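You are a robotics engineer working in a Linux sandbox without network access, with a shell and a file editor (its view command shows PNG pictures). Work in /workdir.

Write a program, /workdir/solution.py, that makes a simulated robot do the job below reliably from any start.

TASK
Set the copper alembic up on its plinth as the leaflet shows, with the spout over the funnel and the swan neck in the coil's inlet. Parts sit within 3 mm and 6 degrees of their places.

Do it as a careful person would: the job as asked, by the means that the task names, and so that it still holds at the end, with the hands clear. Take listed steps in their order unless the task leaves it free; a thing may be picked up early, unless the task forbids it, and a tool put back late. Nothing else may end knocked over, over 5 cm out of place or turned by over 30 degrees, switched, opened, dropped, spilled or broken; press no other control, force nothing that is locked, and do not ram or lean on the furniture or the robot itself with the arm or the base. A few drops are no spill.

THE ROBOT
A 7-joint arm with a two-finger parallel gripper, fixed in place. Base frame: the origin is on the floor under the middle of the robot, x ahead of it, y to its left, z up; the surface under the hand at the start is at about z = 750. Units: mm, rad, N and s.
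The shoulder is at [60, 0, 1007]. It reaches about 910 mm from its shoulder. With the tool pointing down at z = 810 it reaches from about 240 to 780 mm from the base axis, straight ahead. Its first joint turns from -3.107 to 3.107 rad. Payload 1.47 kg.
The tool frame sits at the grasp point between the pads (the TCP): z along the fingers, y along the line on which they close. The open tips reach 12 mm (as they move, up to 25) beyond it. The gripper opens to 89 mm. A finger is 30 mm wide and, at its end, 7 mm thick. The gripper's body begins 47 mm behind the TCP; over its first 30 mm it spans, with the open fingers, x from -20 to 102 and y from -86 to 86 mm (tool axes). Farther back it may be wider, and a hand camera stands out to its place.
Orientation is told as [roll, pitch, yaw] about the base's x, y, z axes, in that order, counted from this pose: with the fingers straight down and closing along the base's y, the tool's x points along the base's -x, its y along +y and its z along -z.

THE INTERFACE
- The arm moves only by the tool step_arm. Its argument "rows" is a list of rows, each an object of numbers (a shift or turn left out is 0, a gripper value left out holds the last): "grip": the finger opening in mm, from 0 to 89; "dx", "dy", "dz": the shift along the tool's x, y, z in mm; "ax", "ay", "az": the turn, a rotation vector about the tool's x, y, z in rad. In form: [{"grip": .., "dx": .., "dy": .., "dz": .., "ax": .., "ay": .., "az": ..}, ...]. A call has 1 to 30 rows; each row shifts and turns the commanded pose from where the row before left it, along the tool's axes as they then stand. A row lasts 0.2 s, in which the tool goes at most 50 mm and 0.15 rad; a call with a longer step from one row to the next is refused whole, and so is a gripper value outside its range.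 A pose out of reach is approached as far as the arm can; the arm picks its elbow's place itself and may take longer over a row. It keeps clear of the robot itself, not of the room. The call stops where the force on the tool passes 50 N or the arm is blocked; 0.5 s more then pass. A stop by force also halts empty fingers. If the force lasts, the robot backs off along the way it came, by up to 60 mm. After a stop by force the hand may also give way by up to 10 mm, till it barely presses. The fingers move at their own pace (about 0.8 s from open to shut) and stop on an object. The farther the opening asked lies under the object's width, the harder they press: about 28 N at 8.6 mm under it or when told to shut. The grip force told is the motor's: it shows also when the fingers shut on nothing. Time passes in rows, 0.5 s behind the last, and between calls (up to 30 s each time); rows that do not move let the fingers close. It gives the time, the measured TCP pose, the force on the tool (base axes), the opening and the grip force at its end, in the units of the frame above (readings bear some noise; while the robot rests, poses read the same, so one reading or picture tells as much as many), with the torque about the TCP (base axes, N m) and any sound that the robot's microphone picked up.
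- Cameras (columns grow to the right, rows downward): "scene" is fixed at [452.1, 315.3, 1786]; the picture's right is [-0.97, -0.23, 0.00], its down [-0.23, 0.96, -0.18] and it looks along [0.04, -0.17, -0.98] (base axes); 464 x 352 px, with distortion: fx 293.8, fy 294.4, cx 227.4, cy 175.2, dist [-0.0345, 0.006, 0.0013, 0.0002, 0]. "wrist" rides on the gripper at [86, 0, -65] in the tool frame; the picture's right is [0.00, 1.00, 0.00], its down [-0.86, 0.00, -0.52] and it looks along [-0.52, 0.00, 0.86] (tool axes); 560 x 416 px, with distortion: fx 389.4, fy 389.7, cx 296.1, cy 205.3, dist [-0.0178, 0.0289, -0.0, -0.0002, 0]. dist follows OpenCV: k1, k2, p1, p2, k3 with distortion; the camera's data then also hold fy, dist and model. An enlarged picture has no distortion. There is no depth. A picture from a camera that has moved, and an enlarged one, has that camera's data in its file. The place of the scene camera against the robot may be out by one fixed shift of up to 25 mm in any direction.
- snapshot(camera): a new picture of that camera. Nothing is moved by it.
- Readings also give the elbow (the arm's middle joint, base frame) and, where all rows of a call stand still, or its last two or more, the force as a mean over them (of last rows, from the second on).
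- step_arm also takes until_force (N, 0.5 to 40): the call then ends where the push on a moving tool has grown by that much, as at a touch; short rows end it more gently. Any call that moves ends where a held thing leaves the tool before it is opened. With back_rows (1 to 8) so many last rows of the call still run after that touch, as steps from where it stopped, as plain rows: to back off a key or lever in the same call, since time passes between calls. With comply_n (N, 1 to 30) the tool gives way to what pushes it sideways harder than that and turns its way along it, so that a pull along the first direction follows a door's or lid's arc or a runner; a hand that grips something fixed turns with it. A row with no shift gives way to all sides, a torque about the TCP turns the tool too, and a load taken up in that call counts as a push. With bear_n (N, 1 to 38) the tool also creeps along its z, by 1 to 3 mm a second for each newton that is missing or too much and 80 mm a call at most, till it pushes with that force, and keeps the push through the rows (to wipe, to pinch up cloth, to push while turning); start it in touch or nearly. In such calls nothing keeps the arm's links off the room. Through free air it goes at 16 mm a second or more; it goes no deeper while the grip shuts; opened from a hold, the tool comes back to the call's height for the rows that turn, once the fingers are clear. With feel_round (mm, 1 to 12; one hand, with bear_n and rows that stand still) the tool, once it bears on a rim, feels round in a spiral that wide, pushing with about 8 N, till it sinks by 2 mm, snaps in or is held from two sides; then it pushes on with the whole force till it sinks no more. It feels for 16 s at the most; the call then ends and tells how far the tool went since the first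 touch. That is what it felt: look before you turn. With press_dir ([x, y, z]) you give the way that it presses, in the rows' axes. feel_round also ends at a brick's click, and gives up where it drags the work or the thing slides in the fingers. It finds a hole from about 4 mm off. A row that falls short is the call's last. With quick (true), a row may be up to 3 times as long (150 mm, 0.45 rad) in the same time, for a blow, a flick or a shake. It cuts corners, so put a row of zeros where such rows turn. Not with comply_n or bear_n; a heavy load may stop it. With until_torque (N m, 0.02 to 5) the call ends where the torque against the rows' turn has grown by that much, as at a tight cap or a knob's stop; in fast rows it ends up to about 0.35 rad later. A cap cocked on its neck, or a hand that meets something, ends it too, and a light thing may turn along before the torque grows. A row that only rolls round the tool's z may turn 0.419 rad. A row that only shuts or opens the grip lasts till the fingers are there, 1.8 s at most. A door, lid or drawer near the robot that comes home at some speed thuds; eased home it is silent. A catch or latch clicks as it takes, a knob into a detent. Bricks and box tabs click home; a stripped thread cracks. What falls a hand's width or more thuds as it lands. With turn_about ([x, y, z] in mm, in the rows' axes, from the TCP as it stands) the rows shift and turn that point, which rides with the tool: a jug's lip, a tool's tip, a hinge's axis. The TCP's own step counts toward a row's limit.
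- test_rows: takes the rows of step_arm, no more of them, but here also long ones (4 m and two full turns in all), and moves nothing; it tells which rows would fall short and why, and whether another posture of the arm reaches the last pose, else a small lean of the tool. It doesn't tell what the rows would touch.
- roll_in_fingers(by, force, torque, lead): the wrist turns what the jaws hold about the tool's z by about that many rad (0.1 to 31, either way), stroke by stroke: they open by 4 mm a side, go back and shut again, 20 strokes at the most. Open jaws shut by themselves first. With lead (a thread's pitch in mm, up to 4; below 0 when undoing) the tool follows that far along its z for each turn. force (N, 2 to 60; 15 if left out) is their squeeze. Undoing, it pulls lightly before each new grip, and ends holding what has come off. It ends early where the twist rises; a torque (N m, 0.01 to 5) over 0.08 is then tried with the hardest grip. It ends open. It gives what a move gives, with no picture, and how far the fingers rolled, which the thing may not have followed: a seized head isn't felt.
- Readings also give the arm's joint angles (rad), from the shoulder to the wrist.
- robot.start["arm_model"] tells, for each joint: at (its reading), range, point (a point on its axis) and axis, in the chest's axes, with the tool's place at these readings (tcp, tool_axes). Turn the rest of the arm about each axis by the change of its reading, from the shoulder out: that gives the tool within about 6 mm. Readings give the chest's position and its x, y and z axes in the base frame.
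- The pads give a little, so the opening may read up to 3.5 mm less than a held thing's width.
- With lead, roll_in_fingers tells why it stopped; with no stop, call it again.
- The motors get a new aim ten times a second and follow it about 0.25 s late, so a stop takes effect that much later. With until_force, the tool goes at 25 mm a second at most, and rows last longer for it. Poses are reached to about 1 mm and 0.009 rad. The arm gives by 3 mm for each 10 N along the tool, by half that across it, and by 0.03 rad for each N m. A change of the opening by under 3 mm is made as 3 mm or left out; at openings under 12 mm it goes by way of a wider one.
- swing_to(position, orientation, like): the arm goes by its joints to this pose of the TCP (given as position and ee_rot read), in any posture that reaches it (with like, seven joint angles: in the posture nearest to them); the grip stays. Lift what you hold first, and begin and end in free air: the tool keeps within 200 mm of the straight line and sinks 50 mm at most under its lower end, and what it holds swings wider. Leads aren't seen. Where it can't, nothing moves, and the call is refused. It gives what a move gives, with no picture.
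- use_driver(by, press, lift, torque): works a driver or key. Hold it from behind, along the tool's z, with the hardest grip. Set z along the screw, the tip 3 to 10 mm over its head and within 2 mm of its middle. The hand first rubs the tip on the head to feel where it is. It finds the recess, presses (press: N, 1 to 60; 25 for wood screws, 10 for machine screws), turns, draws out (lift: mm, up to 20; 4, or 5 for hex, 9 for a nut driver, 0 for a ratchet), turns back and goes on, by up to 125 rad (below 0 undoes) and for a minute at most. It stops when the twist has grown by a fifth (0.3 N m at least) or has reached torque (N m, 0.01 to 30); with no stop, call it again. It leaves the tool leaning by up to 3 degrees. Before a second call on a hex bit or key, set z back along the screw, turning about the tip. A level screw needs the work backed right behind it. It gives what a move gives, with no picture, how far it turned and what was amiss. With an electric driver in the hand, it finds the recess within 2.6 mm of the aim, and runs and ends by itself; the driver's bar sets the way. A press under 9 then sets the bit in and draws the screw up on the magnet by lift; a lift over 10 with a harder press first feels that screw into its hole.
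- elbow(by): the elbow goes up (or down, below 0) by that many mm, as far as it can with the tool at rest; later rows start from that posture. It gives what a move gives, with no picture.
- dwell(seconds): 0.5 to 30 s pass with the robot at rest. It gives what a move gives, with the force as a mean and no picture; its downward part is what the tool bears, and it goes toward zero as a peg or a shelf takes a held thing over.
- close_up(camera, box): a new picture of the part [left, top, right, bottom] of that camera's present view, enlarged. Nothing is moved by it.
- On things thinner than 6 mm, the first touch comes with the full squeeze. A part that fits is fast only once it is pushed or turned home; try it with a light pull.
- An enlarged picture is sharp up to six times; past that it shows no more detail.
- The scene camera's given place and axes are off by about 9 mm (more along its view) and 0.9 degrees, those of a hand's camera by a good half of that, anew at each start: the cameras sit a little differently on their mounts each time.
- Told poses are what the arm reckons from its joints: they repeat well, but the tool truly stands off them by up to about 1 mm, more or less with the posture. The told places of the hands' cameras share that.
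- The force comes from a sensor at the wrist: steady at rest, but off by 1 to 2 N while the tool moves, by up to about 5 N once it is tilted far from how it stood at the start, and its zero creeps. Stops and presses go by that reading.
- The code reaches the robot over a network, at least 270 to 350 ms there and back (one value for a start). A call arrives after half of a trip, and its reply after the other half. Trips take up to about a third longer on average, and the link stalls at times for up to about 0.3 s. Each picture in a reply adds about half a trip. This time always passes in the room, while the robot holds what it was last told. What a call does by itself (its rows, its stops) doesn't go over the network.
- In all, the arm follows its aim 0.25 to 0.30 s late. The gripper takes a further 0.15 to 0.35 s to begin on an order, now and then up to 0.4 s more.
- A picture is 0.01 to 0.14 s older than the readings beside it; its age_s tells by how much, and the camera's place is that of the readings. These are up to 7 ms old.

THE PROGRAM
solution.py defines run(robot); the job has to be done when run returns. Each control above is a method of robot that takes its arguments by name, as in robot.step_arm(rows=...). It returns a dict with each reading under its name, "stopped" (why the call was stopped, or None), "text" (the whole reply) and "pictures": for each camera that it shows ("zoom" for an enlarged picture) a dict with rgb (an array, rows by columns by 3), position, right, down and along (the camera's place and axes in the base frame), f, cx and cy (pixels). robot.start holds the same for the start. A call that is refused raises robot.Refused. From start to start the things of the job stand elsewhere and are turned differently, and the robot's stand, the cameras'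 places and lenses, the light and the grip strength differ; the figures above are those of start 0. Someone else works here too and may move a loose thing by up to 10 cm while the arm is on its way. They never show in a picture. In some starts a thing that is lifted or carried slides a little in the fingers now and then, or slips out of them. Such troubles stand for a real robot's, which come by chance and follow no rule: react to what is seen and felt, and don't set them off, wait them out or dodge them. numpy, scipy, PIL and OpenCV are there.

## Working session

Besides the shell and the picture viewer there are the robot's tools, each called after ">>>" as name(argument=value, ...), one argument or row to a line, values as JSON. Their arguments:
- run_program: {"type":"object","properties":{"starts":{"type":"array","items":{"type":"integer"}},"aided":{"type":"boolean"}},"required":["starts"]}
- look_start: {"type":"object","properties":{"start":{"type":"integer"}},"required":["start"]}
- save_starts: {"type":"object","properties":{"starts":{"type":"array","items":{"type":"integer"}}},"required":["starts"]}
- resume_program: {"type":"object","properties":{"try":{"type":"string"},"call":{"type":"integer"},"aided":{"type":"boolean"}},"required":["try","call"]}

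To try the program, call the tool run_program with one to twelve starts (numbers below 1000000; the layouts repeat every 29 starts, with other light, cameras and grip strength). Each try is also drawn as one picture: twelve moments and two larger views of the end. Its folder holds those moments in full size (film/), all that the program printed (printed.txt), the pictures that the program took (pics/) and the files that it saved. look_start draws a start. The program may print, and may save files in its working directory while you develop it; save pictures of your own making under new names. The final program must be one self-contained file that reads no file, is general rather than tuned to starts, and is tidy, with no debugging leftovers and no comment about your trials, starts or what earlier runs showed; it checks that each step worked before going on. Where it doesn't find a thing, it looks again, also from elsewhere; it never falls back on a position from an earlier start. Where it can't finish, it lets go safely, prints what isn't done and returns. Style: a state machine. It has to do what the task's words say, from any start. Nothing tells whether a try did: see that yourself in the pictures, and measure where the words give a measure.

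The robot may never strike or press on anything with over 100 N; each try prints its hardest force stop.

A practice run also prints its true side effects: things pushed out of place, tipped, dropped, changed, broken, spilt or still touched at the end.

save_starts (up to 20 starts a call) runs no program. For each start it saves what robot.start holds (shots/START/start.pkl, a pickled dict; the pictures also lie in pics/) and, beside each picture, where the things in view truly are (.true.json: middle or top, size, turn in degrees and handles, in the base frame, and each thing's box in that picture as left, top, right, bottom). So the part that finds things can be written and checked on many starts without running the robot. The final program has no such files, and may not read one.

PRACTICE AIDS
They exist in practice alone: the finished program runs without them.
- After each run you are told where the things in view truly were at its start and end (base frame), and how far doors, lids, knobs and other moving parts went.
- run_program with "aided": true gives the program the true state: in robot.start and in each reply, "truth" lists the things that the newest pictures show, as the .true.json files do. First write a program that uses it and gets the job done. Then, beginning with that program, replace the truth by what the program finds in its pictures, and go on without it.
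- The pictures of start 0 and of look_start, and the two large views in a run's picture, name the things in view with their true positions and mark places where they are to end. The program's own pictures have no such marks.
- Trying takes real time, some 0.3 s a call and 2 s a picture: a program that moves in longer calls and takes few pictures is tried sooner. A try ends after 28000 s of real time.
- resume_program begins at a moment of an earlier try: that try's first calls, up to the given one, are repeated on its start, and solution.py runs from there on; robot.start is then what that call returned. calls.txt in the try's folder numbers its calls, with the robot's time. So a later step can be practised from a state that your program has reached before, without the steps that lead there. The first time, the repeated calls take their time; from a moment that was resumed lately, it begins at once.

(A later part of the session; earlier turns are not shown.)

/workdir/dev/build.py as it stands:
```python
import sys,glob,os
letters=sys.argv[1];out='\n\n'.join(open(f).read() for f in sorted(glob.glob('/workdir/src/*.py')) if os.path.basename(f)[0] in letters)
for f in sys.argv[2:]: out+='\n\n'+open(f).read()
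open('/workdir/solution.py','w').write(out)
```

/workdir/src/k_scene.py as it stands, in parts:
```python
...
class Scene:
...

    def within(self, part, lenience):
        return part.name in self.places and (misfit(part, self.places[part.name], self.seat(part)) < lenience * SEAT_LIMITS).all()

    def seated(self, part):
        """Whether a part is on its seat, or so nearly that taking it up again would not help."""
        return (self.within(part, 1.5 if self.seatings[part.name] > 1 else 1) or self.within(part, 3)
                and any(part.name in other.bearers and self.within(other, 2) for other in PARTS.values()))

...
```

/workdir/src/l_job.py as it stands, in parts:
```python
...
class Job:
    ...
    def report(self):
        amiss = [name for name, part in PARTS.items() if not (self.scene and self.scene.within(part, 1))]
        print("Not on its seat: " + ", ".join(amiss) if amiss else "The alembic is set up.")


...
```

```bash
cd /workdir; grep "mount\|placed off" runs/026_start225/log.txt | cut -c1-200; awk '$1>595 && $1<660' runs/026_start225/log.txt | cut -c1-190 | head -70
```

```text
  46.7 #31    mount [ 5.15 -2.41 -1.63] plinth [653.26 -99.12 772.7 ] missing [] {'thermometer': np.float64(10.162020345191376)}
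 123.1 #56    placed off[-0.38 -0.4   0.22] misfit[0.46 0.22 0.26] truth[653. -10. 793.] y-116.0 t0 err[-0.61  1.31 -0.28] myyaw-105 mytilt0
 164.0 #81    placed off[-0.64  0.04 -0.13] misfit[0.48 0.13 0.35] truth[654.  -9. 799.] y-90.0 t0 err[-0.59  0.39 -0.14] myyaw-30 mytilt0
 206.2 #107    placed off[-0.38  0.66  0.44] misfit[0.66 0.44 0.19] truth[654. -10. 853.] y-105.0 t0 err[-1.05  0.99 -0.12] myyaw-105 mytilt0
 254.3 #137    placed off[-0.11  0.36  0.35] misfit[0.46 0.35 0.19] truth[654. -10. 903.] y163.0 t0 err[-0.6   1.36 -0.73] myyaw-90 mytilt0
 308.8 #163    placed off[0.34 0.44 0.14] misfit[0.59 0.14 0.2 ] truth[654. -10. 916.] y55.0 t0 err[-0.59  0.79  0.18] myyaw-15 mytilt0
 351.8 #187    placed off[-0.12  0.58 -0.18] misfit[0.47 0.18 0.17] truth[654. -10. 949.] y159.0 t0 err[-0.18  1.4   0.29] myyaw0 mytilt0
 391.8 #211    placed off[0.28 0.11 0.16] misfit[0.5  0.16 0.31] truth[ 654. -150.  816.] y37.0 t0 err[-0.36  0.58 -0.49] myyaw-60 mytilt0
 467.9 #253    placed off[-0.12  0.02  0.08] misfit[0.08 0.08 0.1 ] truth[ 654. -208.  799.] y74.0 t0 err[-0.46  1.65 -0.65] myyaw-135 mytilt0
 518.4 #280    placed off[ 0.43 -0.36  0.04] misfit[0.62 0.04 0.24] truth[ 654. -209.  830.] y-97.0 t0 err[-0.42  1.71 -0.09] myyaw-180 mytilt0
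 562.9 #303    placed off[0.93 0.35 0.3 ] misfit[1.03 0.27 0.38] truth[ 654. -168.  885.] y-90.0 t0 err[-0.4   2.23  0.33] myyaw-90 mytilt0
 657.0 #353    placed off[0.98 1.34 0.08] misfit[1.84 0.08 0.39] truth[ 655. -151.  899.] y-89.0 t0 err[0.26 0.7  0.53] myyaw-90 mytilt0
 751.8 #414    placed off[-1.08  2.6   0.31] misfit[2.16 0.7  1.  ] truth[656. -78. 965.] y-90.0 t0 err[ 0.21  2.44 -0.54] myyaw-90 mytilt1
1136.5 #723    placed off[  89.29 -150.21 -230.86] misfit[174.78 230.63  90.85] truth[493. -91. 765.] y-117.0 t90 err[10.71 -8.05 17.46] myyaw180 mytilt0
1180.4 #750    placed off[  67.49 -157.04 -226.33] misfit[174.76 248.56 130.52] truth[504. -99. 765.] y16.0 t90 err[-0.46  0.27 -0.46] myyaw18 mytilt90
1222.7 #774    placed off[ 390.44  -47.02 -228.05] misfit[393.08 228.02 140.46] truth[ 609. -400.  784.] y130.0 t0 err[0.12 0.64 1.07] myyaw130 mytilt0
1273.8 #803    placed off[-0.06  1.7  -0.03] misfit[1.62 0.03 0.25] truth[ 655.  -10. 1012.] y-90.0 t0 err[-0.46  1.18  0.51] myyaw-90 mytilt0
 595.5 #318    feel touched=False left[ 0.06 -0.42  0.18] df[ 0.  -0.1  0.1] 
 597.9 #319    feel touched=False left[ 0.   -0.64  0.18] df[ 0.  -0.1 -0.1] 
 599.5 #320    grip 0 gap 14.8 force 19.6 f[-0.1  0.9  0. ] dz -0.1 q[-0.56  0.23 -0.04  2.12  0.02  0.79 -0.4 ]
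 601.6 #322    fit163 look_at_load    coil        v[106] sup 0.58 n  852 d[0.04 0.77 0.01] r[0.01 0.04 0.29]
 601.6 #322 CARRY coil
 606.8 #323 INSERT coil
 606.8 #324    fit164 look_at_load    coil        v[107] sup 0.43 n  846 d[-0.3   0.05  0.23] r[-0.35 -1.44 -0.08]
 606.8 #324    fit165 <genexpr>       coil        v[107] sup 0.41 n  843 d[-0.22  0.01 -0.77] r[-0.27  0.2  -0.07]
 606.8 #324    fit166 <genexpr>       coil        v[107] sup 0.39 n  876 d[ 1.17  0.23 -0.5 ] r[-0.08 -1.59  0.57]
 606.8 #324    fit167 <genexpr>       coil        v[107] sup 0.42 n  853 d[-1.55 -0.02  0.57] r[-0.41  1.79 -0.06]
 606.8 #324    fit168 <genexpr>       coil        v[107] sup 0.41 n  820 d[ 1.36  0.03 -1.01] r[-0.85 -0.82 -0.24]
 606.8 #324    LOADERR coil e(tool)[-2.22 -0.08  0.09] tilt mine 1.7 true 0
 606.8 #324    fit169 group 11 v[107] sup 0.45 n 2279 d[ 0.13 -0.19  0.56] r-0.10 sd[0.06 0.09 0.24]
 606.8 #324    fit170 apparent_target bucket      v[107] sup 0.50 n  452 d[ 0.01  0.1  -0.01] r[ 0.05  0.06 -0.05]
 610.7 #326    fit171 look_at_load    coil        v[108] sup 0.45 n  842 d[-0.22 -0.03  0.14] r[-0.01  0.04 -0.03]
 610.7 #326    LOADERR coil e(tool)[-2.48 -0.37 -0.22] tilt mine 0.2 true 2
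 610.7 #326    fit172 group 11 v[107, 108] sup 0.46 n 4348 d[ 0.11 -0.04  0.29] r-0.04 sd[0.04 0.06 0.19]
 610.7 #326    fit173 apparent_target bucket      v[107, 108] sup 0.49 n  880 d[-0.11 -0.02 -0.03] r[ 0.09  0.06 -0.03]
 619.1 #331    feel touched=True left[1.07 0.36 5.28] df[0.  0.2 0.7] 
 619.1 #332    fit174 look_at_load    coil        v[109] sup 0.45 n  848 d[-0.08 -0.05  0.05] r[ 0.11  0.64 -0.03]
 619.1 #332    LOADERR coil e(tool)[-2.47  0.13  0.14] tilt mine 0.7 true 2
 621.3 #334    fit175 look_at_load    coil        v[110] sup 0.47 n  842 d[-0.27  0.05  0.15] r[-0.    0.11 -0.04]
 621.3 #334    LOADERR coil e(tool)[-2.22 -0.41  0.71] tilt mine 0.8 true 2
 621.3 #334    fit176 group 11 v[107, 110] sup 0.46 n 4341 d[ 0.15 -0.14  0.22] r-0.03 sd[0.04 0.06 0.19]
 621.3 #334    fit177 apparent_target bucket      v[107, 110] sup 0.48 n  878 d[-0.07 -0.   -0.03] r[ 0.07  0.04 -0.03]
 626.8 #336    feel touched=True left[0.47 0.24 5.24] df[-0.2 -0.1  1.5] 
 626.8 #337    fit178 look_at_load    coil        v[111] sup 0.46 n  824 d[-0.04 -0.    0.03] r[-0.03  0.07 -0.04]
 626.8 #337    LOADERR coil e(tool)[-2.88  0.21  0.73] tilt mine 0.1 true 2
 628.9 #339    fit179 look_at_load    coil        v[112] sup 0.47 n  842 d[-0.19  0.02  0.14] r[-0.04  0.05 -0.04]
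 628.9 #339    LOADERR coil e(tool)[-2.6  -0.36  0.61] tilt mine 0.2 true 2
 628.9 #339    fit180 group 11 v[107, 112] sup 0.47 n 4310 d[-0.1   0.03  0.18] r0.03 sd[0.04 0.06 0.2 ]
 628.9 #339    fit181 apparent_target bucket      v[107, 112] sup 0.49 n  881 d[ 0.01 -0.01 -0.03] r[ 0.04  0.05 -0.05]
 637.6 #344    feel touched=False left[-0.94  0.48 -0.3 ] df[-0.2  0.1  0. ] 
 640.4 #345    feel touched=False left[1.06 0.18 0.  ] df[ 0.2 -0.2 -0.1] 
 643.5 #346    feel touched=False left[ 0.26 -0.72  0.  ] df[-0.2  0.3  0.3] 
 646.5 #347    feel touched=False left[-0.34 -0.32  0.2 ] df[-0.1 -0.1  0. ] 
 649.5 #348    feel touched=False left[ 0.16 -0.02  0.2 ] df[ 0.3  0.1 -0.1] 
 652.6 #349    feel touched=False left[-0.24  0.28  1.7 ] df[-0.2  0.   1.7] 
 652.6 #350    fit182 look_at_load    coil        v[113] sup 0.45 n  375 d[0.07 0.02 0.05] r[-0.04 -0.63 -0.02]
 652.6 #350    LOADERR coil e(tool)[-3.35  0.31  0.16] tilt mine 0.7 true 1
 652.6 #350 RELEASE coil
 654.5 #351    grip 28.0 gap 28.4 force 0.0 f[-0.3  0.9 -0.4] dz -1.1 q[-0.28  0.5   0.05  1.42 -0.03  1.21  0.95]
 657.0 #352 CHECK coil
 657.0 #353    fit183 group 11 v[114] sup 0.43 n 2611 d[ 0.07  0.07 -0.59] r0.04 sd[0.05 0.08 0.18]
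 657.0 #353    fit184 check           coil        v[114] sup 0.45 n  616 d[1.25 0.05 0.08] r[-0.24 -0.07  0.23]
 657.0 #353    placed off[0.98 1.34 0.08] misfit[1.84 0.08 0.39] truth[ 655. -151.  899.] y-89.0 t0 err[0.26 0.7  0.53] myyaw-90 mytilt0
 657.0 #353 INSPECT coil
```

```bash
cd /workdir; cat src/b_solids.py src/e_robot.py src/f_space.py
```

```text
# -------------------------------------------------------------------- solids
# Each solid tells its signed distance, points on its skin, and the edges that
# an eye sees of it, as rows of point, tangent and weight.

OUTLINE, CREASE = 1.0, 0.5


def edge_rows(points, tangents, weight):
    rows = np.empty((len(points), 7))
    rows[:, :3], rows[:, 3:6], rows[:, 6] = points, tangents, weight
    return rows


class Lathe:
    """A solid of revolution; its (radius, height) profile runs anticlockwise."""

    CELL, BORDER = 0.2, 4.0

    def __init__(self, profile, colour, frame=np.eye(4), stripes=()):
        self.profile, self.colour = np.array(profile, float), colour
        self.frame, self.stripes = frame, stripes
        self.sides = np.roll(self.profile, -1, 0) - self.profile
        self.normals = unit(self.sides[:, ::-1] * (1, -1))

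    @cached_property
    def table(self):
        low = np.array([0, self.profile[:, 1].min() - self.BORDER])
        high = self.profile.max(0) + self.BORDER
        grid = np.stack(np.meshgrid(*(np.arange(a, b, self.CELL) for a, b in zip(low, high)),
                                    indexing="ij"), -1)
        gap, inside = np.full(grid.shape[:2], np.inf), np.zeros(grid.shape[:2], bool)
        for start, side in zip(self.profile, self.sides):
            away = grid - start
            if start[0] > 0 or side[0] != 0:
                share = np.clip(away @ side / (side @ side), 0, 1)
                gap = np.minimum(gap, np.linalg.norm(away - share[..., None] * side, axis=-1))
            if side[1] != 0:
                share = (away[..., 1] + 1e-6) / side[1]
                inside ^= (share >= 0) & (share < 1) & (away[..., 0] < share * side[0])
        return low, np.where(inside, -gap, gap).astype(np.float32)

    def distance(self, points):
        low, table = self.table
        local = apply(inverse(self.frame), points)
        r, z = np.hypot(local[..., 0], local[..., 1]) / self.CELL, (local[..., 2] - low[1]) / self.CELL
        i, j = np.minimum(r, table.shape[0] - 1), np.clip(z, 0, table.shape[1] - 1)
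        return table[(i + 0.5).astype(int), (j + 0.5).astype(int)] + self.CELL * np.hypot(r - i, z - j)

    def skin(self, spacing):
        rings = [start + share * side for start, side in zip(self.profile, self.sides)
                 for share in spaced(np.linalg.norm(side), spacing) - spaced(np.linalg.norm(side), spacing)[0]]
        return apply(self.frame, np.vstack([self.circle(r, z, spacing)[0] for r, z in rings]))

    @staticmethod
    def circle(r, z, spacing):
        angle = 2 * np.pi * spaced(2 * np.pi * r, min(spacing, max(r / 2, 0.1)))
        outward = np.c_[np.cos(angle), np.sin(angle), 0 * angle]
        return r * outward + z * Z, outward

    def edges(self, eye, spacing):
        eye = apply(inverse(self.frame), eye)
        reach, bearing, rows = np.hypot(*eye[:2]), np.arctan2(eye[1], eye[0]), []
        for k, ((r, z), side, normal) in enumerate(zip(self.profile, self.sides, self.normals)):
            before = self.normals[k - 1]
            if r > 0:
                points, outward = self.circle(r, z, spacing)
                across, up = outward @ eye - r, eye[2] - z
                faces = [n[0] * across + n[1] * up > 0 for n in (before, normal)]
                convex = before[0] * normal[1] > before[1] * normal[0]
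                weight = np.where(faces[0] != faces[1], OUTLINE * convex,
                                  CREASE * (faces[0] & (before @ normal < 0.75)))
                rows.append(edge_rows(points, outward[:, [1, 0, 2]] * (-1, 1, 0), weight))
            if normal[0] > 0.05:
                cosine = (r - normal[1] * (eye[2] - z) / normal[0]) / max(reach, 1e-6)
                if abs(cosine) < 1:
                    along = (r, z) + spaced(np.linalg.norm(side), spacing)[:, None] * side
                    for sign in (-1, 1):
                        basis = np.array([heading(bearing + sign * np.arccos(cosine)), Z])
                        weight = OUTLINE * min(1, np.linalg.norm(side) / spacing)
                        rows.append(edge_rows(along @ basis, unit(side) @ basis, weight))
        for r, z in self.stripes:
            points, outward = self.circle(r, z, spacing)
            rows.append(edge_rows(points, outward[:, [1, 0, 2]] * (-1, 1, 0), OUTLINE * (outward @ eye > r)))
        rows = np.vstack(rows)
        return edge_rows(apply(self.frame, rows[:, :3]), rows[:, 3:6] @ self.frame[:3, :3].T, rows[:, 6])


class Tube:
    """A round pipe along a chain of points."""

    CELL = 0.7

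    def __init__(self, path, radius, colour):
        self.path, self.radius, self.colour = np.array(path, float), radius, colour

    def stations(self, spacing):
        sides = np.diff(self.path, axis=0)
        marks = np.r_[0, np.cumsum(np.linalg.norm(sides, axis=1))]
        at = spaced(marks[-1], spacing) * marks[-1]
        k = np.searchsorted(marks, at) - 1
        return self.path[k] + (at - marks[k])[:, None] * unit(sides)[k], unit(sides)[k]

    @cached_property
    def table(self):
        low, high = self.path.min(0) - self.radius - 3, self.path.max(0) + self.radius + 3
        grid = np.stack(np.meshgrid(*(np.arange(a, b, self.CELL) for a, b in zip(low, high)),
                                    indexing="ij"), -1)
        return low, (cKDTree(self.stations(1.0)[0]).query(grid)[0] - self.radius).astype(np.float32)

    def distance(self, points):
        low, table = self.table
        cell = (points - low) / self.CELL
        kept = np.clip(cell, 0, np.array(table.shape) - 1)
        i, j, k = np.moveaxis((kept + 0.5).astype(int), -1, 0)
        return table[i, j, k] + 0.3 + self.CELL * np.linalg.norm(cell - kept, axis=-1)

    def skin(self, spacing):
        centres, along = self.stations(spacing)
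        u = unit(np.cross(along, (0.3, 0.9, 0.2)))
        v = np.cross(along, u)
        return np.vstack([centres + self.radius * (np.cos(a) * u + np.sin(a) * v)
                          for a in np.arange(6) * np.pi / 3])

    def edges(self, eye, spacing):
        centres, along = self.stations(spacing)
        aside = self.radius * unit(np.cross(along, eye - centres))
        return np.vstack([edge_rows(centres + sign * aside, along, OUTLINE) for sign in (-1, 1)])


class Box:
    """A block between two corners."""

    def __init__(self, low, high, colour=None, frame=np.eye(4)):
        self.half, self.colour = np.abs(np.subtract(high, low)) / 2, colour
        self.frame = frame @ pose(np.add(low, high) / 2)

    def distance(self, points):
        out = np.abs(apply(inverse(self.frame), points)) - self.half
        a, b, c = np.moveaxis(out, -1, 0)
        return (np.sqrt(np.maximum(a, 0) ** 2 + np.maximum(b, 0) ** 2 + np.maximum(c, 0) ** 2)
                + np.minimum(np.maximum(np.maximum(a, b), c), 0))

    def skin(self, spacing):
        ticks = [np.linspace(-h, h, int(np.ceil(2 * h / spacing)) + 1) for h in self.half]
        grid = np.stack(np.meshgrid(*ticks), -1).reshape(-1, 3)
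        return apply(self.frame, grid[(np.abs(grid) > self.half - 1e-6).any(1)])

    def edges(self, eye, spacing):
        eye, rows = apply(inverse(self.frame), eye), []
        for k, a, b in itertools.product(range(3), (-1, 1), (-1, 1)):
            i, j = (k + 1) % 3, (k + 2) % 3
            seen = int(a * eye[i] > self.half[i]) + int(b * eye[j] > self.half[j])
            if seen:
                shares = spaced(2 * self.half[k], spacing)
                points = np.tile(self.half, (len(shares), 1))
                points[:, i] *= a
                points[:, j] *= b
                points[:, k] *= 2 * shares - 1
                rows.append(edge_rows(apply(self.frame, points), self.frame[:3, k],
                                      OUTLINE if seen == 1 else CREASE))
        return np.vstack(rows) if rows else np.empty((0, 7))


class Shape:
    """A rigid union of solids."""

    def __init__(self, *solids, halo=-0.3, grain=4.0):
        self.solids, self.halo, self.grain = solids, halo, grain

    @cached_property
    def skin(self):
        return np.vstack([solid.skin(self.grain) for solid in self.solids])

    @cached_property
    def fine_skin(self):
        return np.vstack([solid.skin(0.6 * self.grain) for solid in self.solids])

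    @cached_property
    def middle(self):
        return (self.skin.min(0) + self.skin.max(0)) / 2

    @cached_property
    def radius(self):
        return np.linalg.norm(self.skin - self.middle, axis=1).max()

    def distance(self, points):
        return np.min([solid.distance(points) for solid in self.solids], axis=0)

    def hides(self, points, eye):
        """Which points lie behind the shape, grown by its halo, seen from the eye."""
        rays = unit(eye - points)
        nearest = np.einsum("ij,ij->i", self.middle - points, rays)
        chord = (self.radius + self.halo) ** 2 - ((self.middle - points) ** 2).sum(1) + nearest ** 2
        chord = np.sqrt(np.maximum(chord, 0))
        at = np.maximum(nearest - chord, 0.6)
        end = np.minimum(nearest + chord, np.linalg.norm(eye - points, axis=1))
        hidden, live = np.zeros(len(points), bool), np.flatnonzero(at < end)
        ahead = 0.9 * np.arange(6)
        while len(live):
            gap = self.distance(points[live, None] + (at[live, None] + ahead)[..., None] * rays[live, None])
            hidden[live] = (gap < self.halo).any(1)
            at[live] += ahead[-1] + np.maximum(0.9, 0.7 * (gap[:, -1] - self.halo))
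            live = live[~hidden[live] & (at[live] < end[live])]
        return hidden

    def edges(self, eye, spacing):
        rows = np.vstack([solid.edges(eye, spacing) for solid in self.solids])
        rows = rows[rows[:, 6] > 0]
        rows = rows[self.distance(rows[:, :3]) > -0.4]
        return rows[~self.hides(rows[:, :3], eye)]
# ------------------------------------------------------- the hand and the arm

OPEN = 89.0
TOOL_AT_REST = np.diag([-1.0, 1.0, -1.0])
CAMERA = pose((86, 0, -65), np.array([[0, 1, 0], -unit((0.856, 0, 0.517)), unit((-0.517, 0, 0.856))]).T)
SHOULDER = np.array([60.0, 0.0, 1007.0])
UPPER_ARM, FOREARM, WRIST = (52.5, 293.0), (-77.5, 342.5), (76.0, 246.8)
ARM_RADIUS = 62.0


def fingertip(gap):
    """How far the tips stand beyond the TCP; the fingers swing on 55 mm links."""
    return np.sqrt(55 ** 2 - (gap / 2 - 9) ** 2) - 30


class Hand:
    """The gripper and its camera at one opening, as blocks in the tool's frame."""

    def __init__(self, gap):
        tip, pad = fingertip(gap), gap / 2
        self.blocks = np.array([
            [(-15, pad, tip - 38), (15, pad + 7, tip)],
            [(-15, pad + 4, tip - 38), (15, pad + 13, tip - 19)],
            [(-18, pad + 3, tip - 58), (18, pad + 24, tip - 34)],
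            [(-19, pad - 8, -80), (19, pad + 41, tip - 50)],
            [(-21, -52, -80), (21, 52, -47)],
            [(-50, -55, -160), (45, 55, -77)],
            [(66, -22, -100), (108, 22, -46)],
            [(30, -14, -150), (95, 14, -70)]], np.float32)
        grown = self.blocks + np.outer(np.arange(len(self.blocks)) > 2, (-3, 3))[..., None]
        corners = grown[:, list(itertools.product((0, 1), repeat=3)), np.arange(3)].reshape(-1, 3)
        self.corners = np.r_[corners, corners * (1, -1, 1)]
        self.fingers = np.r_[self.blocks[:4], self.blocks[:4, ::-1] * (1, -1, 1)]
        self.fingers = np.stack([self.fingers.min(1) - 1.0, self.fingers.max(1) + 1.0])

    def hides(self, points, eye):
        """Which points lie behind the fingers, seen from the eye."""
        crossings = (self.fingers[:, :, None] - eye) / (points - eye + 1e-9)
        return (crossings.min(0).max(-1) < np.minimum(crossings.max(0).min(-1), 1)).any(0)

    def room(self, points):
        """The distance to the nearest of some points, up to 40 mm."""
        x, y, z = points.T
        near = (z > -200) & (z < 65) & (x > -90) & (x < 150) & (np.abs(y) < 125)
        points = np.array([x[near], np.abs(y[near]), z[near]], np.float32)[:, None]
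        out = np.maximum(self.blocks[:, 0].T[..., None] - points, points - self.blocks[:, 1].T[..., None])
        return float(np.sqrt((np.maximum(out, 0) ** 2).sum(0).min(initial=1600)))


@cache
def hand(gap):
    return Hand(gap)


def solve_arm(tools):
    """Joint angles with the elbow up for tool poses, the room left to the limits, and the arm's joints."""
    tools = np.asarray(tools).reshape(-1, 4, 4)
    along, place = tools[:, :3, 2], tools[:, :3, 3] - SHOULDER
    upper, fore = np.hypot(*UPPER_ARM), np.hypot(*FOREARM)
    forearm = unit(unit(place * (1, 1, 0)) - 0.3 * Z)
    for _ in range(25):
        hinge = unit(np.cross(forearm, along))
        inward = np.cross(hinge, along)
        wrist = place - WRIST[1] * along + WRIST[0] * inward
        span, outward = np.linalg.norm(wrist, axis=1), unit(wrist * (1, 1, 0))
        bend = np.arccos(np.clip((span ** 2 - upper ** 2 - fore ** 2) / (2 * upper * fore), -1, 1))
        lean = np.arccos(wrist[:, 2] / span) - np.arctan2(fore * np.sin(bend), upper + fore * np.cos(bend))
        pitch = lean + bend - np.arctan2(*FOREARM)
        before = forearm
        forearm = unit(0.3 * forearm + np.sin(pitch)[:, None] * outward + np.cos(pitch)[:, None] * Z)
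    level = np.cross(Z, outward)
    shoulder = lean - np.arctan2(*UPPER_ARM)

    def dot(a, b):
        return (a * b).sum(1)

    joints = np.c_[np.arctan2(outward[:, 1], outward[:, 0]), shoulder, 0 * span, pitch - shoulder,
                   np.arctan2(-dot(hinge, np.cross(level, forearm)), dot(hinge, level)),
                   np.arccos(np.clip(dot(forearm, along), -1, 1)),
                   np.arctan2(-dot(tools[:, :3, 0], hinge), -dot(tools[:, :3, 0], inward))]
    room = np.min([(upper + fore - 6 - span) / 60, 3.0 - joints[:, 3], 1.9 - np.abs(joints[:, 4]),
                   joints[:, 5] - 0.3, 2.8 - joints[:, 5], 2.85 - np.abs(joints[:, 6]),
                   (np.hypot(*wrist[:, :2].T) - 130) / 100, 1 - 200 * np.linalg.norm(forearm - before, axis=1)],
                  axis=0)
    elbow = upper * (np.sin(lean)[:, None] * outward + np.cos(lean)[:, None] * Z)
    return joints, room, SHOULDER + np.stack([elbow, wrist, place - WRIST[1] * along, place - 170 * along], 1)


def tool_at(joints):
    """The tool's pose at joint angles as solve_arm gives them."""
    swivel, shoulder, _, elbow, roll, pitch, twist = joints
    return (pose(SHOULDER) @ turn(swivel * Z) @ turn(shoulder * Y) @ shift(UPPER_ARM[0], 0, UPPER_ARM[1])
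            @ turn(elbow * Y) @ shift(FOREARM[0], 0, FOREARM[1]) @ turn(roll * Z) @ turn(pitch * Y)
            @ shift(-WRIST[0], 0, WRIST[1]) @ turn((twist + np.pi) * Z))


def tool_of(reading):
    return pose(reading["position"], Rotation.from_euler("xyz", reading["ee_rot"]).as_matrix() @ TOOL_AT_REST)


def rows_along(poses):
    """The step_arm rows that lead through a chain of tool poses."""
    rows = []
    for a, b in itertools.pairwise(poses):
        step = inverse(a) @ b
        numbers = np.r_[step[:3, 3], turn_between(np.eye(4), step)]
        rows.append(dict(zip(("dx", "dy", "dz", "ax", "ay", "az"), map(float, numbers))))
    return rows
# ------------------------------------------------------- room and free routes

TRAVEL_ROOM, LEAST_ROOM = 22.0, 7.0
WELL_INSIDE = (-335, -150, -np.inf), (330, np.inf, np.inf)


def sweep(start, end):
    """Tool poses along a straight line between two sets of joint angles."""
    count = 2 + int(np.abs(end - start) @ (70, 70, 0, 50, 25, 25, 10))
    return [tool_at(joints) for joints in np.linspace(start, end, count)]


def strides(poses, shift_unit, turn_unit):
    """The way along a chain of poses, counted in shifts or turns, whichever is more."""
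    poses = np.array(poses)
    shifts = np.linalg.norm(np.diff(poses[:, :3, 3], axis=0), axis=1)
    turns = np.linalg.norm(np.diff(poses[:, :3, :3], axis=0), axis=(1, 2)) / np.sqrt(2)
    return np.r_[0, np.cumsum(np.maximum(shifts / shift_unit, turns / turn_unit) + 1e-9)]


def within(points, centre, radius):
    away = points - centre
    return points[np.einsum("ij,ij->i", away, away) < radius ** 2]


class Space:
    """The room that the table, the bench beside it, the board and the given (shape, pose) pairs leave."""

    def __init__(self, board, things):
        self.board, self.things = board, [*things, (BENCH, board)]
        self.rim = apply(board, BOARD.edges(1000 * Z, 2.5)[:, :3])
        self.cloud = np.vstack([self.rim, *(apply(place, shape.skin) for shape, place in self.things)])
        self.tall = self.cloud[self.cloud[:, 2] > board[2, 3] + 15][::5]

    def around(self, centre):
        """The same room, known more finely close to a point and not at all beyond the hand's span."""
        local = copy.copy(self)
        fine = np.vstack([self.rim, *(apply(place, shape.fine_skin) for shape, place in self.things)])
        local.cloud = np.r_[within(fine, centre, 55), within(self.cloud, centre, 120),
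                            within(self.cloud[::3], centre, 280)]
        return local

    def above_ground(self, points):
        local = apply(inverse(self.board), points)
        return np.minimum(BOARD.distance(local), local[..., 2] - TABLE_Z)

    def inward(self, points):
        """The shortest level shifts that bring points well inside the table's edges."""
        local = apply(inverse(self.board), points)
        return (np.clip(local, *WELL_INSIDE) - local) @ self.board[:3, :3].T

    def over_plinth(self, points):
        """Whether what falls from points may land on the plinth or on what stands there."""
        return (np.abs(apply(inverse(self.board), points)[..., :2]) < (190, 100)).all(-1)

    def hazard(self, points):
        """How much harm a load would come to if it fell from points."""
        return np.linalg.norm(self.inward(points), axis=-1) / 12 + 2 * self.over_plinth(points)

    def hand_room(self, tool, gap):
        return hand(gap).room(apply(inverse(tool), self.cloud))

    def line_room(self, start, end):
        share = np.clip((self.tall - start) @ (end - start) / ((end - start) @ (end - start)), 0, 1)
        return np.linalg.norm(self.tall - start - share[:, None] * (end - start), axis=1).min(initial=200)

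    def arm_room(self, links):
        return min(self.above_ground(links).min(), *map(self.line_room, links, links[1:])) - ARM_RADIUS

    def load_room(self, shape, place):
        points = within(self.cloud, apply(place, shape.middle), shape.radius + 50)
        return min(shape.distance(apply(inverse(place), points)).min(initial=50),
                   self.above_ground(apply(place, shape.skin)).min())

    def room(self, tool, gap, load=None, links=None):
        """The least clearance of the robot and its load, a (shape, pose in the tool's frame) pair."""
        return min(self.hand_room(tool, gap), self.above_ground(apply(tool, hand(gap).corners)).min(),
                   self.arm_room(solve_arm(tool)[2][0] if links is None else links),
                   self.load_room(load[0], tool @ load[1]) if load else np.inf)

    def lift(self, tool, gap, load, height):
        """Tool poses that lift a load and, as far as there is room, draw it in from the table's edge."""
        foot, top = raised(tool, height - 20), raised(tool, height)
        inward = self.inward(apply(tool @ load[1], load[0].middle))
        least = min(LEAST_ROOM, self.room(foot, gap, load) - 1)
        for share, more, angle in itertools.product((1, 0.6), (0, 25), (0, -0.45, 0.45, -0.8, 0.8)):
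            end = pose(share / np.cos(angle) * apply(turn(angle * Z), inward) + more * Z) @ top
            if solve_arm(end)[1][0] > 0.03 and all(self.room(blend(foot, end, at), gap, load) > least + 5 * at
                                                   for at in np.linspace(0.1, 1, 10)):
                return [tool, foot, end]
        return [tool, top]

    def route(self, start, goal, gap, load=None):
        """A short and roomy chain of joint sweeps between two tool poses, low if a load rides along; empty if there is none."""
        ends = [(tool[:3, 3], self.room(tool, gap, load) - 2) for tool in (start, goal)]

        def length(a, b):
            leg = legs[a, b] = sweep(stops[a], stops[b])
            way, links, at, lack = strides(leg, 1, 1 / 170), solve_arm(leg)[2], 0, 0
            while at < way[-1]:
                k = np.searchsorted(way, at)
                need = min(TRAVEL_ROOM, *(room + 0.25 * np.linalg.norm(leg[k][:3, 3] - end) for end, room in ends))
                room = self.room(leg[k], gap, load, links[k])
                if room < min(need, LEAST_ROOM):
                    return np.inf
                lack = max(lack, need - room)
                at += max(room - 0.5 * need, 0.5 * LEAST_ROOM)
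            hazard = self.hazard([apply(tool @ load[1], load[0].middle) for tool in leg]).mean() if load else 0
            return lengths[a, b] + 100 * lack + hazard * way[-1]

        stops, legs = waypoints(start, goal), {}
        places = np.array([tool_at(joints)[:3, 3] for joints in stops])
        lengths = (40 + np.linalg.norm(places - places[:, None], axis=-1)
                   + (110 if load else 50) * np.linalg.norm(stops - stops[:, None], axis=-1))
        if load:
            heights = np.maximum(0, places[:, 2] - self.board[2, 3] - 50)
            lengths *= 1 + (heights + heights[:, None]) / 200
        return [legs[pair] for pair in shortest_way(lengths, length)]


def shortest_way(lengths, measure):
    """The pairs of nodes on the shortest way from node 0 to node 1; none if there is no way.

    lengths holds lower bounds, and measure(a, b) gives a true length.
    """
    measured = set()
    while True:
        before, chain = dijkstra(lengths, indices=0, return_predecessors=True)[1], [1]
        while chain[0] > 0:
            chain.insert(0, before[chain[0]])
        pairs = list(itertools.pairwise(chain)) if chain[0] == 0 else []
        doubtful = [pair for pair in pairs if pair not in measured]
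        if not doubtful:
            return pairs
        measured.add(doubtful[0])
        lengths[doubtful[0]] = measure(*doubtful[0])


def waypoints(start, goal):
    """Joint angles of two tool poses, then of raised, lowered and drawn-in poses round them."""
    ends = solve_arm([start, goal])[0]
    between = tool_at(ends.mean(0))
    stops = list(ends)
    for tool, pulls in ((start, (0, 120)), (goal, (0, 120)), (between, (0, 200))):
        inward = -unit(tool[:3, 3] * (1, 1, 0))
        low = min(start[2, 3], goal[2, 3]) - tool[2, 3]
        lifts = [*np.arange(low + 15, -50, 70), 0, 45, 110, 200, 330]
        for lift, pull in itertools.product(lifts, pulls):
            joints, room, _ = solve_arm([pose(lift * Z + (pull + more) * inward) @ tool for more in range(0, 200, 25)])
            if (lift or pull) and room.max() > 0:
                stops.append(joints[np.argmax(room > 0)])
    return np.array(stops)
```

```bash
cd /workdir; cat src/i_survey.py
```

```text
# ---------------------------------------------------------- finding the parts

# Each material's colours against the mat's, as middle and spread of the
# logarithms of green, red over green and green over blue.
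PALETTE = (
    (MAT, (-0.1, 0.0, 0.0), (0.3, 0.035, 0.035)),
    (TABLE, (0.1, 0.235, 0.03), (0.25, 0.03, 0.035)),
    (BEECH, (-0.05, 0.31, 0.2), (0.25, 0.045, 0.05)),
    (WALNUT, (-0.45, 0.37, 0.08), (0.15, 0.03, 0.045)),
    (COPPER, (-0.6, 0.62, 0.38), (0.4, 0.17, 0.13)),
    (COPPER, (-1.3, 1.1, 0.7), (0.5, 0.3, 0.3)),
    (BRASS, (-0.05, 0.32, 0.52), (0.35, 0.07, 0.2)),
    (IRON, (-0.95, 0.12, -0.07), (0.3, 0.05, 0.05)),
    (STEEL, (0.0, 0.135, -0.07), (0.28, 0.04, 0.035)),
    (AMBER, (-0.8, 0.42, 0.07), (0.35, 0.17, 0.08)),
    (PAPER, (0.0, 0.15, 0.03), (0.25, 0.035, 0.035)))


@dataclass
class Sighting:
    part: Part
    place: np.ndarray
    score: float
    doubtful: bool = False

    @cached_property
    def middle(self):
        return apply(self.place, self.part.shape.skin.mean(0))


def tints_of(view):
    logs = np.log(cv2.GaussianBlur(view.rgb, (0, 0), 0.8).astype(np.float32) + 6)
    return np.stack([logs[..., 1], logs[..., 0] - logs[..., 1], logs[..., 1] - logs[..., 2]], -1)


def mat_tint(views, board):
    """The mat's colour in the pictures."""
    grid = ground_grid(board, (-360, -205), (360, 110), 6, MAT_Z)
    mat = np.vstack([sample(tints_of(view), view.project(grid))[view.covers(view.project(grid))] for view in views])
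    return np.median(mat[mat[:, 1] < np.percentile(mat[:, 1], 10) + 0.05], axis=0)


def materials(view, mat):
    """How likely each pixel is to show each material."""
    tints = tints_of(view) - mat
    odds = np.zeros((10, *tints.shape[:2]), np.float32)
    for material, middle, spread in PALETTE:
        misfit = (((tints - np.float32(middle)) / np.float32(spread)) ** 2).sum(-1)
        odds[material] += (1 + misfit / 8) ** -5.5 / np.prod(spread)
    return odds / odds.sum(0)


def blot(size, pixels, radius):
    """A mask that joins dense points into their silhouette."""
    mask = np.zeros(size[::-1], np.uint8)
    columns, rows = np.round(pixels[((pixels >= 0) & (pixels < np.subtract(size, 1))).all(1)]).astype(int).T
    mask[rows, columns] = 1
    return cv2.morphologyEx(mask, cv2.MORPH_CLOSE, disc(radius))


def cut(image, corner, size):
    """A window of an image, which may reach beyond it."""
    return cv2.warpAffine(image, np.float32([[1, 0, -corner[0]], [0, 1, -corner[1]]]), tuple(map(int, size)),
                          flags=cv2.INTER_NEAREST)


def disc(radius):
    return cv2.getStructuringElement(cv2.MORPH_ELLIPSE, (2 * round(radius) + 1,) * 2)


def resting_tilts(part):
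    """The tilts about its x axis at which a part is looked for."""
    return np.radians([0, 90, -90] if part.flat else [0, 68, 90, 112, 180] + [-68, -90, -112] * (part.folds == 1))


def settled(board, shape, place):
    """The pose, raised or lowered till the shape touches the table, the board or the plinth."""
    points = apply(inverse(board) @ place, shape.skin)
    ground = np.where(BOARD.distance(points * (1, 1, 0) + (TABLE_Z + 4) * Z) < 0, MAT_Z, TABLE_Z)
    ground[(np.abs(points[:, :2]) < PLINTH.solids[0].half[:2]).all(1)] = 0
    return pose((ground - points[:, 2]).max() * Z) @ place


class Survey:
    """Pictures of the board, and the search for things in them."""

    CELL, LOW, HIGH = 2.5, (-500, -300), (480, 380)

    def __init__(self, views, board, mat):
        self.views, self.board = views, board
        self.materials = [materials(view, mat) for view in views]
        self.seen = []
        for view, odds in zip(views, self.materials):
            pixels = np.stack(np.meshgrid(*(np.arange(0, n, 4) + 2 for n in view.size)), -1)
            fingers = view.screened(view.pose[:3, 3] + 300 * view.rays(pixels).reshape(-1, 3))
            fingers = cv2.dilate(fingers.reshape(pixels.shape[:2]).astype(np.uint8), disc(1))
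            grey = (sample(cv2.blur(odds[[STEEL, PAPER, IRON]].sum(0), (5, 5)), pixels) > 0.4).astype(np.uint8)
            floor = cv2.morphologyEx(grey, cv2.MORPH_OPEN, disc(12 * view.f / (view.pose[2, 3] - TABLE_HEIGHT)))
            self.seen.append(1 - cv2.resize((fingers | floor).astype(np.float32), tuple(view.size)))
        self.explain(BENCH, board)

    @staticmethod
    def silhouette(view, shape, place):
        """A shape's mask in a picture: its corner, the mask and the pixels per mm."""
        scale = view.f / np.linalg.norm(apply(place, shape.middle) - view.pose[:3, 3])
        pixels = view.project(apply(place, shape.skin))
        low = np.floor(np.clip(pixels.min(0), -view.size, view.size) - 10 * scale).astype(int)
        high = np.clip(pixels.max(0) + 10 * scale, low + 2, 2 * view.size).astype(int)
        return low, blot(high - low, pixels - low, shape.grain * scale), scale

    def explain(self, shape, place, margin=2.0):
        """Take a thing as known, so that it is not mistaken for another."""
        for view, seen in zip(self.views, self.seen):
            corner, mask, scale = self.silhouette(view, shape, place)
            seen *= 1 - cut(cv2.dilate(mask, disc(margin * scale)), -corner, view.size)

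    def chart(self, colours, z, masked=True):
        """A level map of how likely the given materials are, over all pictures."""
        grid, total, weight = ground_grid(self.board, self.LOW, self.HIGH, self.CELL, z), 0, 0.3
        for view, odds, seen in zip(self.views, self.materials, self.seen):
            pixels = view.project(grid)
            shown = view.covers(pixels) * (sample(seen, pixels) if masked else 1)
            total, weight = total + shown * sample(odds[colours].sum(0), pixels), weight + shown
        return (total / weight).astype(np.float32), grid

    def stamp(self, points):
        """A filter that answers to the points' outline seen from above."""
        half = int(np.abs(points[:, :2]).max() / self.CELL) + 8
        inside = blot((2 * half + 1,) * 2, points[:, :2] / self.CELL + half, 2)
        around = cv2.dilate(inside, disc(6)) - cv2.dilate(inside, disc(1))
        return (inside / inside.sum() - around / around.sum()).astype(np.float32)

    def guesses(self, part, tilt, count):
        """Likely poses of a part that rests at a tilt."""
        headings = [0.0] if part.folds > 1 and not np.sin(tilt).round(2) else np.arange(24) * np.pi / 12
        turns = [turn(angle * Z) @ turn(tilt * X) @ pose(-part.shape.skin.mean(0)) for angle in headings]
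        chart, grid = self.chart(part.colours, MAT_Z - apply(turns[0], part.shape.skin)[:, 2].min())
        scores = np.array([cv2.filter2D(chart, -1, self.stamp(apply(turned, part.shape.skin)),
                                        borderType=cv2.BORDER_CONSTANT) for turned in turns])
        best = scores.max(0)
        for _ in range(count):
            row, column = np.unravel_index(best.argmax(), best.shape)
            if best[row, column] < 0.1:
                return
            cv2.circle(best, (int(column), int(row)), round(28 / self.CELL), 0, -1)
            local, here = apply(inverse(self.board), grid[row, column]), scores[:, row, column]
            outward = local * (1, 1, 0) - np.clip(local, (-345, -190, 0), (345, 95, 0))
            leans = [np.eye(4)]
            if 8 < np.linalg.norm(outward) < 55:
                leans.append(turn(0.28 * np.cross(Z, unit(outward))))
            crests = np.flatnonzero((here >= np.roll(here, 1)) & (here >= np.roll(here, -1)))
            crests = crests[np.argsort(-here[crests])][:3]
            for k, lean in itertools.product({*crests, (crests[0] + 12) % len(turns)}, leans):
                yield settled(self.board, part.shape, self.board @ pose(local) @ lean @ turns[k])

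    def likeness(self, part, place, slides):
        """How well a part's silhouettes cover the pixels of its colours, for each of a grid of slides."""
        middle, common, either = apply(place, part.shape.middle), 0 * slides[..., 0], 1.0
        for view, odds, seen in zip(self.views, self.materials, self.seen):
            if view.covers(view.project(middle)):
                corner, mask, scale = self.silhouette(view, part.shape, place)
                pad = int(2 * slides.max() * scale) + 1
                window = corner - pad, np.add(mask.shape[::-1], 2 * pad)
                shown = cut(seen, *window)
                likely = shown * sum(cut(odds[colour], *window) for colour in part.colours)
                moves = view.project(middle + slides) - view.project(middle) + pad
                inside, around, area = (
                    sample(cv2.matchTemplate(image, stamp.astype(np.float32), cv2.TM_CCORR), moves)
                    for image, stamp in ((likely, mask), (likely, cv2.dilate(mask, disc(7 * scale)) - mask),
                                         (shown, mask)))
                common, either = common + inside, either + area + around + 0.03 * mask.sum()
        return (common / either).ravel()

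    def align(self, part, place, views=()):
        """Slide a part to where it best covers its colours, and lies on the edges of any given pictures."""
        slides = ground_grid(np.eye(4), (-12, -12), (12.1, 12.1), 1.5, 0)
        scores, slides = self.likeness(part, place, slides), slides.reshape(-1, 3)
        if views:
            scores = scores * sum(edginess(view, part.shape, place, slides) for view in views)
        return Sighting(part, pose(slides[scores.argmax()]) @ place, scores.max())

    def spin(self, part, place):
        """Turn a part about its axis till each of its solids lies on its own colour."""
        places = place @ np.array([turn(angle * Z) for angle in np.arange(72) * np.pi / 36])
        scores = np.zeros(len(places))
        for solid in part.shape.solids:
            points = np.array([apply(turned, solid.skin(6.0)) for turned in places])
            for view, odds, seen in zip(self.views, self.materials, self.seen):
                pixels = view.project(points)
                scores += ((sample(odds[solid.colour], pixels) - 0.3) * sample(seen, pixels) * view.covers(pixels)).mean(1)
        return places[scores.argmax()]

    def judge(self, rough):
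        """Fit a sighting to the pictures' edges and score it by edges and colours."""
        part, place = rough.part, rough.place
        if part.folds == 1 and not part.flat and place[2, 2] > 0.8:
            place = self.spin(part, place)
        views = [view for view in self.views
                 if view.covers(view.project(rough.middle), 10) and not view.screened(rough.middle[None])[0]]
        views = sorted(views, key=lambda view: np.linalg.norm(view.pose[:3, 3] - rough.middle))[:4]
        place = self.align(part, place, views).place
        place, fit = fit_pose(views, part.shape, place, (2.5, 2.5, 2, 0.1, 0.1, 0.15), (2.2, 1.4, 0.8), 2.5)
        odds = 1 - 0.06 * (1 - rough.place[2, 2])
        return Sighting(part, place, odds * np.sqrt(fit.support * max(0, *self.likeness(part, place, np.zeros((1, 1, 3))))))

    def spots(self, parts, strictness):
        """For each spot where something lies, the best sighting of each part that it may be."""
        rough = [self.align(part, guess) for part in parts for tilt in resting_tilts(part)
                 for guess in self.guesses(part, tilt, 2 + sum(other.colours[0] in part.colours for other in parts))]
        rough.sort(key=lambda sighting: -sighting.score)
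        while rough and rough[0].score > 0.27 * strictness:
            near = [np.linalg.norm(sighting.middle - rough[0].middle) < 28 for sighting in rough]
            here, spot = list(itertools.compress(rough, near)), {}
            rough = [sighting for sighting, taken in zip(rough, near) if not taken]
            for part in parts:
                likely = [sighting for sighting in here
                          if sighting.part is part and sighting.score > 0.7 * here[0].score]
                upright = [sighting for sighting in likely if sighting.place[2, 2] > 0.9]
                fallen = [sighting for sighting in likely if sighting.place[2, 2] <= 0.9
                          and sighting.score > 0.9 * likely[0].score]
                if likely:
                    best, *rivals = sorted(map(self.judge, upright[:3] + fallen[:4]), key=lambda s: -s.score)
                    best.doubtful = any(rival.score > 0.9 * best.score and rival.place[:3, 2] @ best.place[:3, 2] < 0.8
                                        for rival in rivals)
                    spot[part.name] = best
            yield spot

    def leaflet(self):
        """The leaflet's pose, from where its foot ends the table's bare wood."""
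        chart, grid = self.chart([STEEL, PAPER], TABLE_Z, masked=False)
        bare = self.chart([TABLE], TABLE_Z, masked=False)[0]
        best, half = (-np.inf, None), 100
        cells = (np.stack(np.meshgrid(*[np.arange(-half, half + 1)] * 2, [0]), -1)[:, :, 0]) * self.CELL
        for angle in np.arange(-0.6, 0.61, 0.03):
            x, y, _ = np.moveaxis(apply(turn(-angle * Z), cells), -1, 0)
            inside = (np.abs(x) < 210) & (y > 0) & (y < 20)
            around = (np.abs(x) < 250) & (np.abs(y) < 20) & ~inside
            score = cv2.filter2D(chart - bare, -1, (inside / inside.sum() - around / around.sum()).astype(np.float32),
                                 borderType=cv2.BORDER_CONSTANT)
            score[apply(inverse(self.board), grid)[..., 1] < 120] = -1
            if score.max() > best[0]:
                best = score.max(), pose(grid.reshape(-1, 3)[score.argmax()], self.board[:3, :3]) @ turn(angle * Z)
        leeway = (8, 8, 0.1, 1e-3, 1e-3, 0.03)
        return fit_pose(self.views, LEAFLET, best[1], leeway, (12, 8, 5, 3, 1.5), 6.0)[0]

    def find(self, parts, strictness):
        """Sightings of those of the parts that the pictures show, each on a spot of its own."""
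        spots = list(self.spots(parts, strictness))
        scores = np.array([[spot[part.name].score if part.name in spot else 0 for spot in spots] for part in parts])
        return [spots[k][parts[row].name]
                for row, k in zip(*linear_sum_assignment(np.maximum(scores, 0.33 * strictness), maximize=True))
                if scores[row, k] > 0.36 * strictness]
```

```bash
cd /workdir; sed -i 's/def within(self, part/def fits(self, part/; s/self\.within(/self.fits(/g' src/k_scene.py; sed -i 's/scene\.within(/scene.fits(/' src/l_job.py; python dev/build.py abcdefghijkl dev/hooks.py; python -c "import solution"; grep -n "within(" solution.py
```

```text
824:def within(points, centre, radius):
842:        local.cloud = np.r_[within(fine, centre, 55), within(self.cloud, centre, 120),
843:                            within(self.cloud[::3], centre, 280)]
874:        points = within(self.cloud, apply(place, shape.middle), shape.radius + 50)
```

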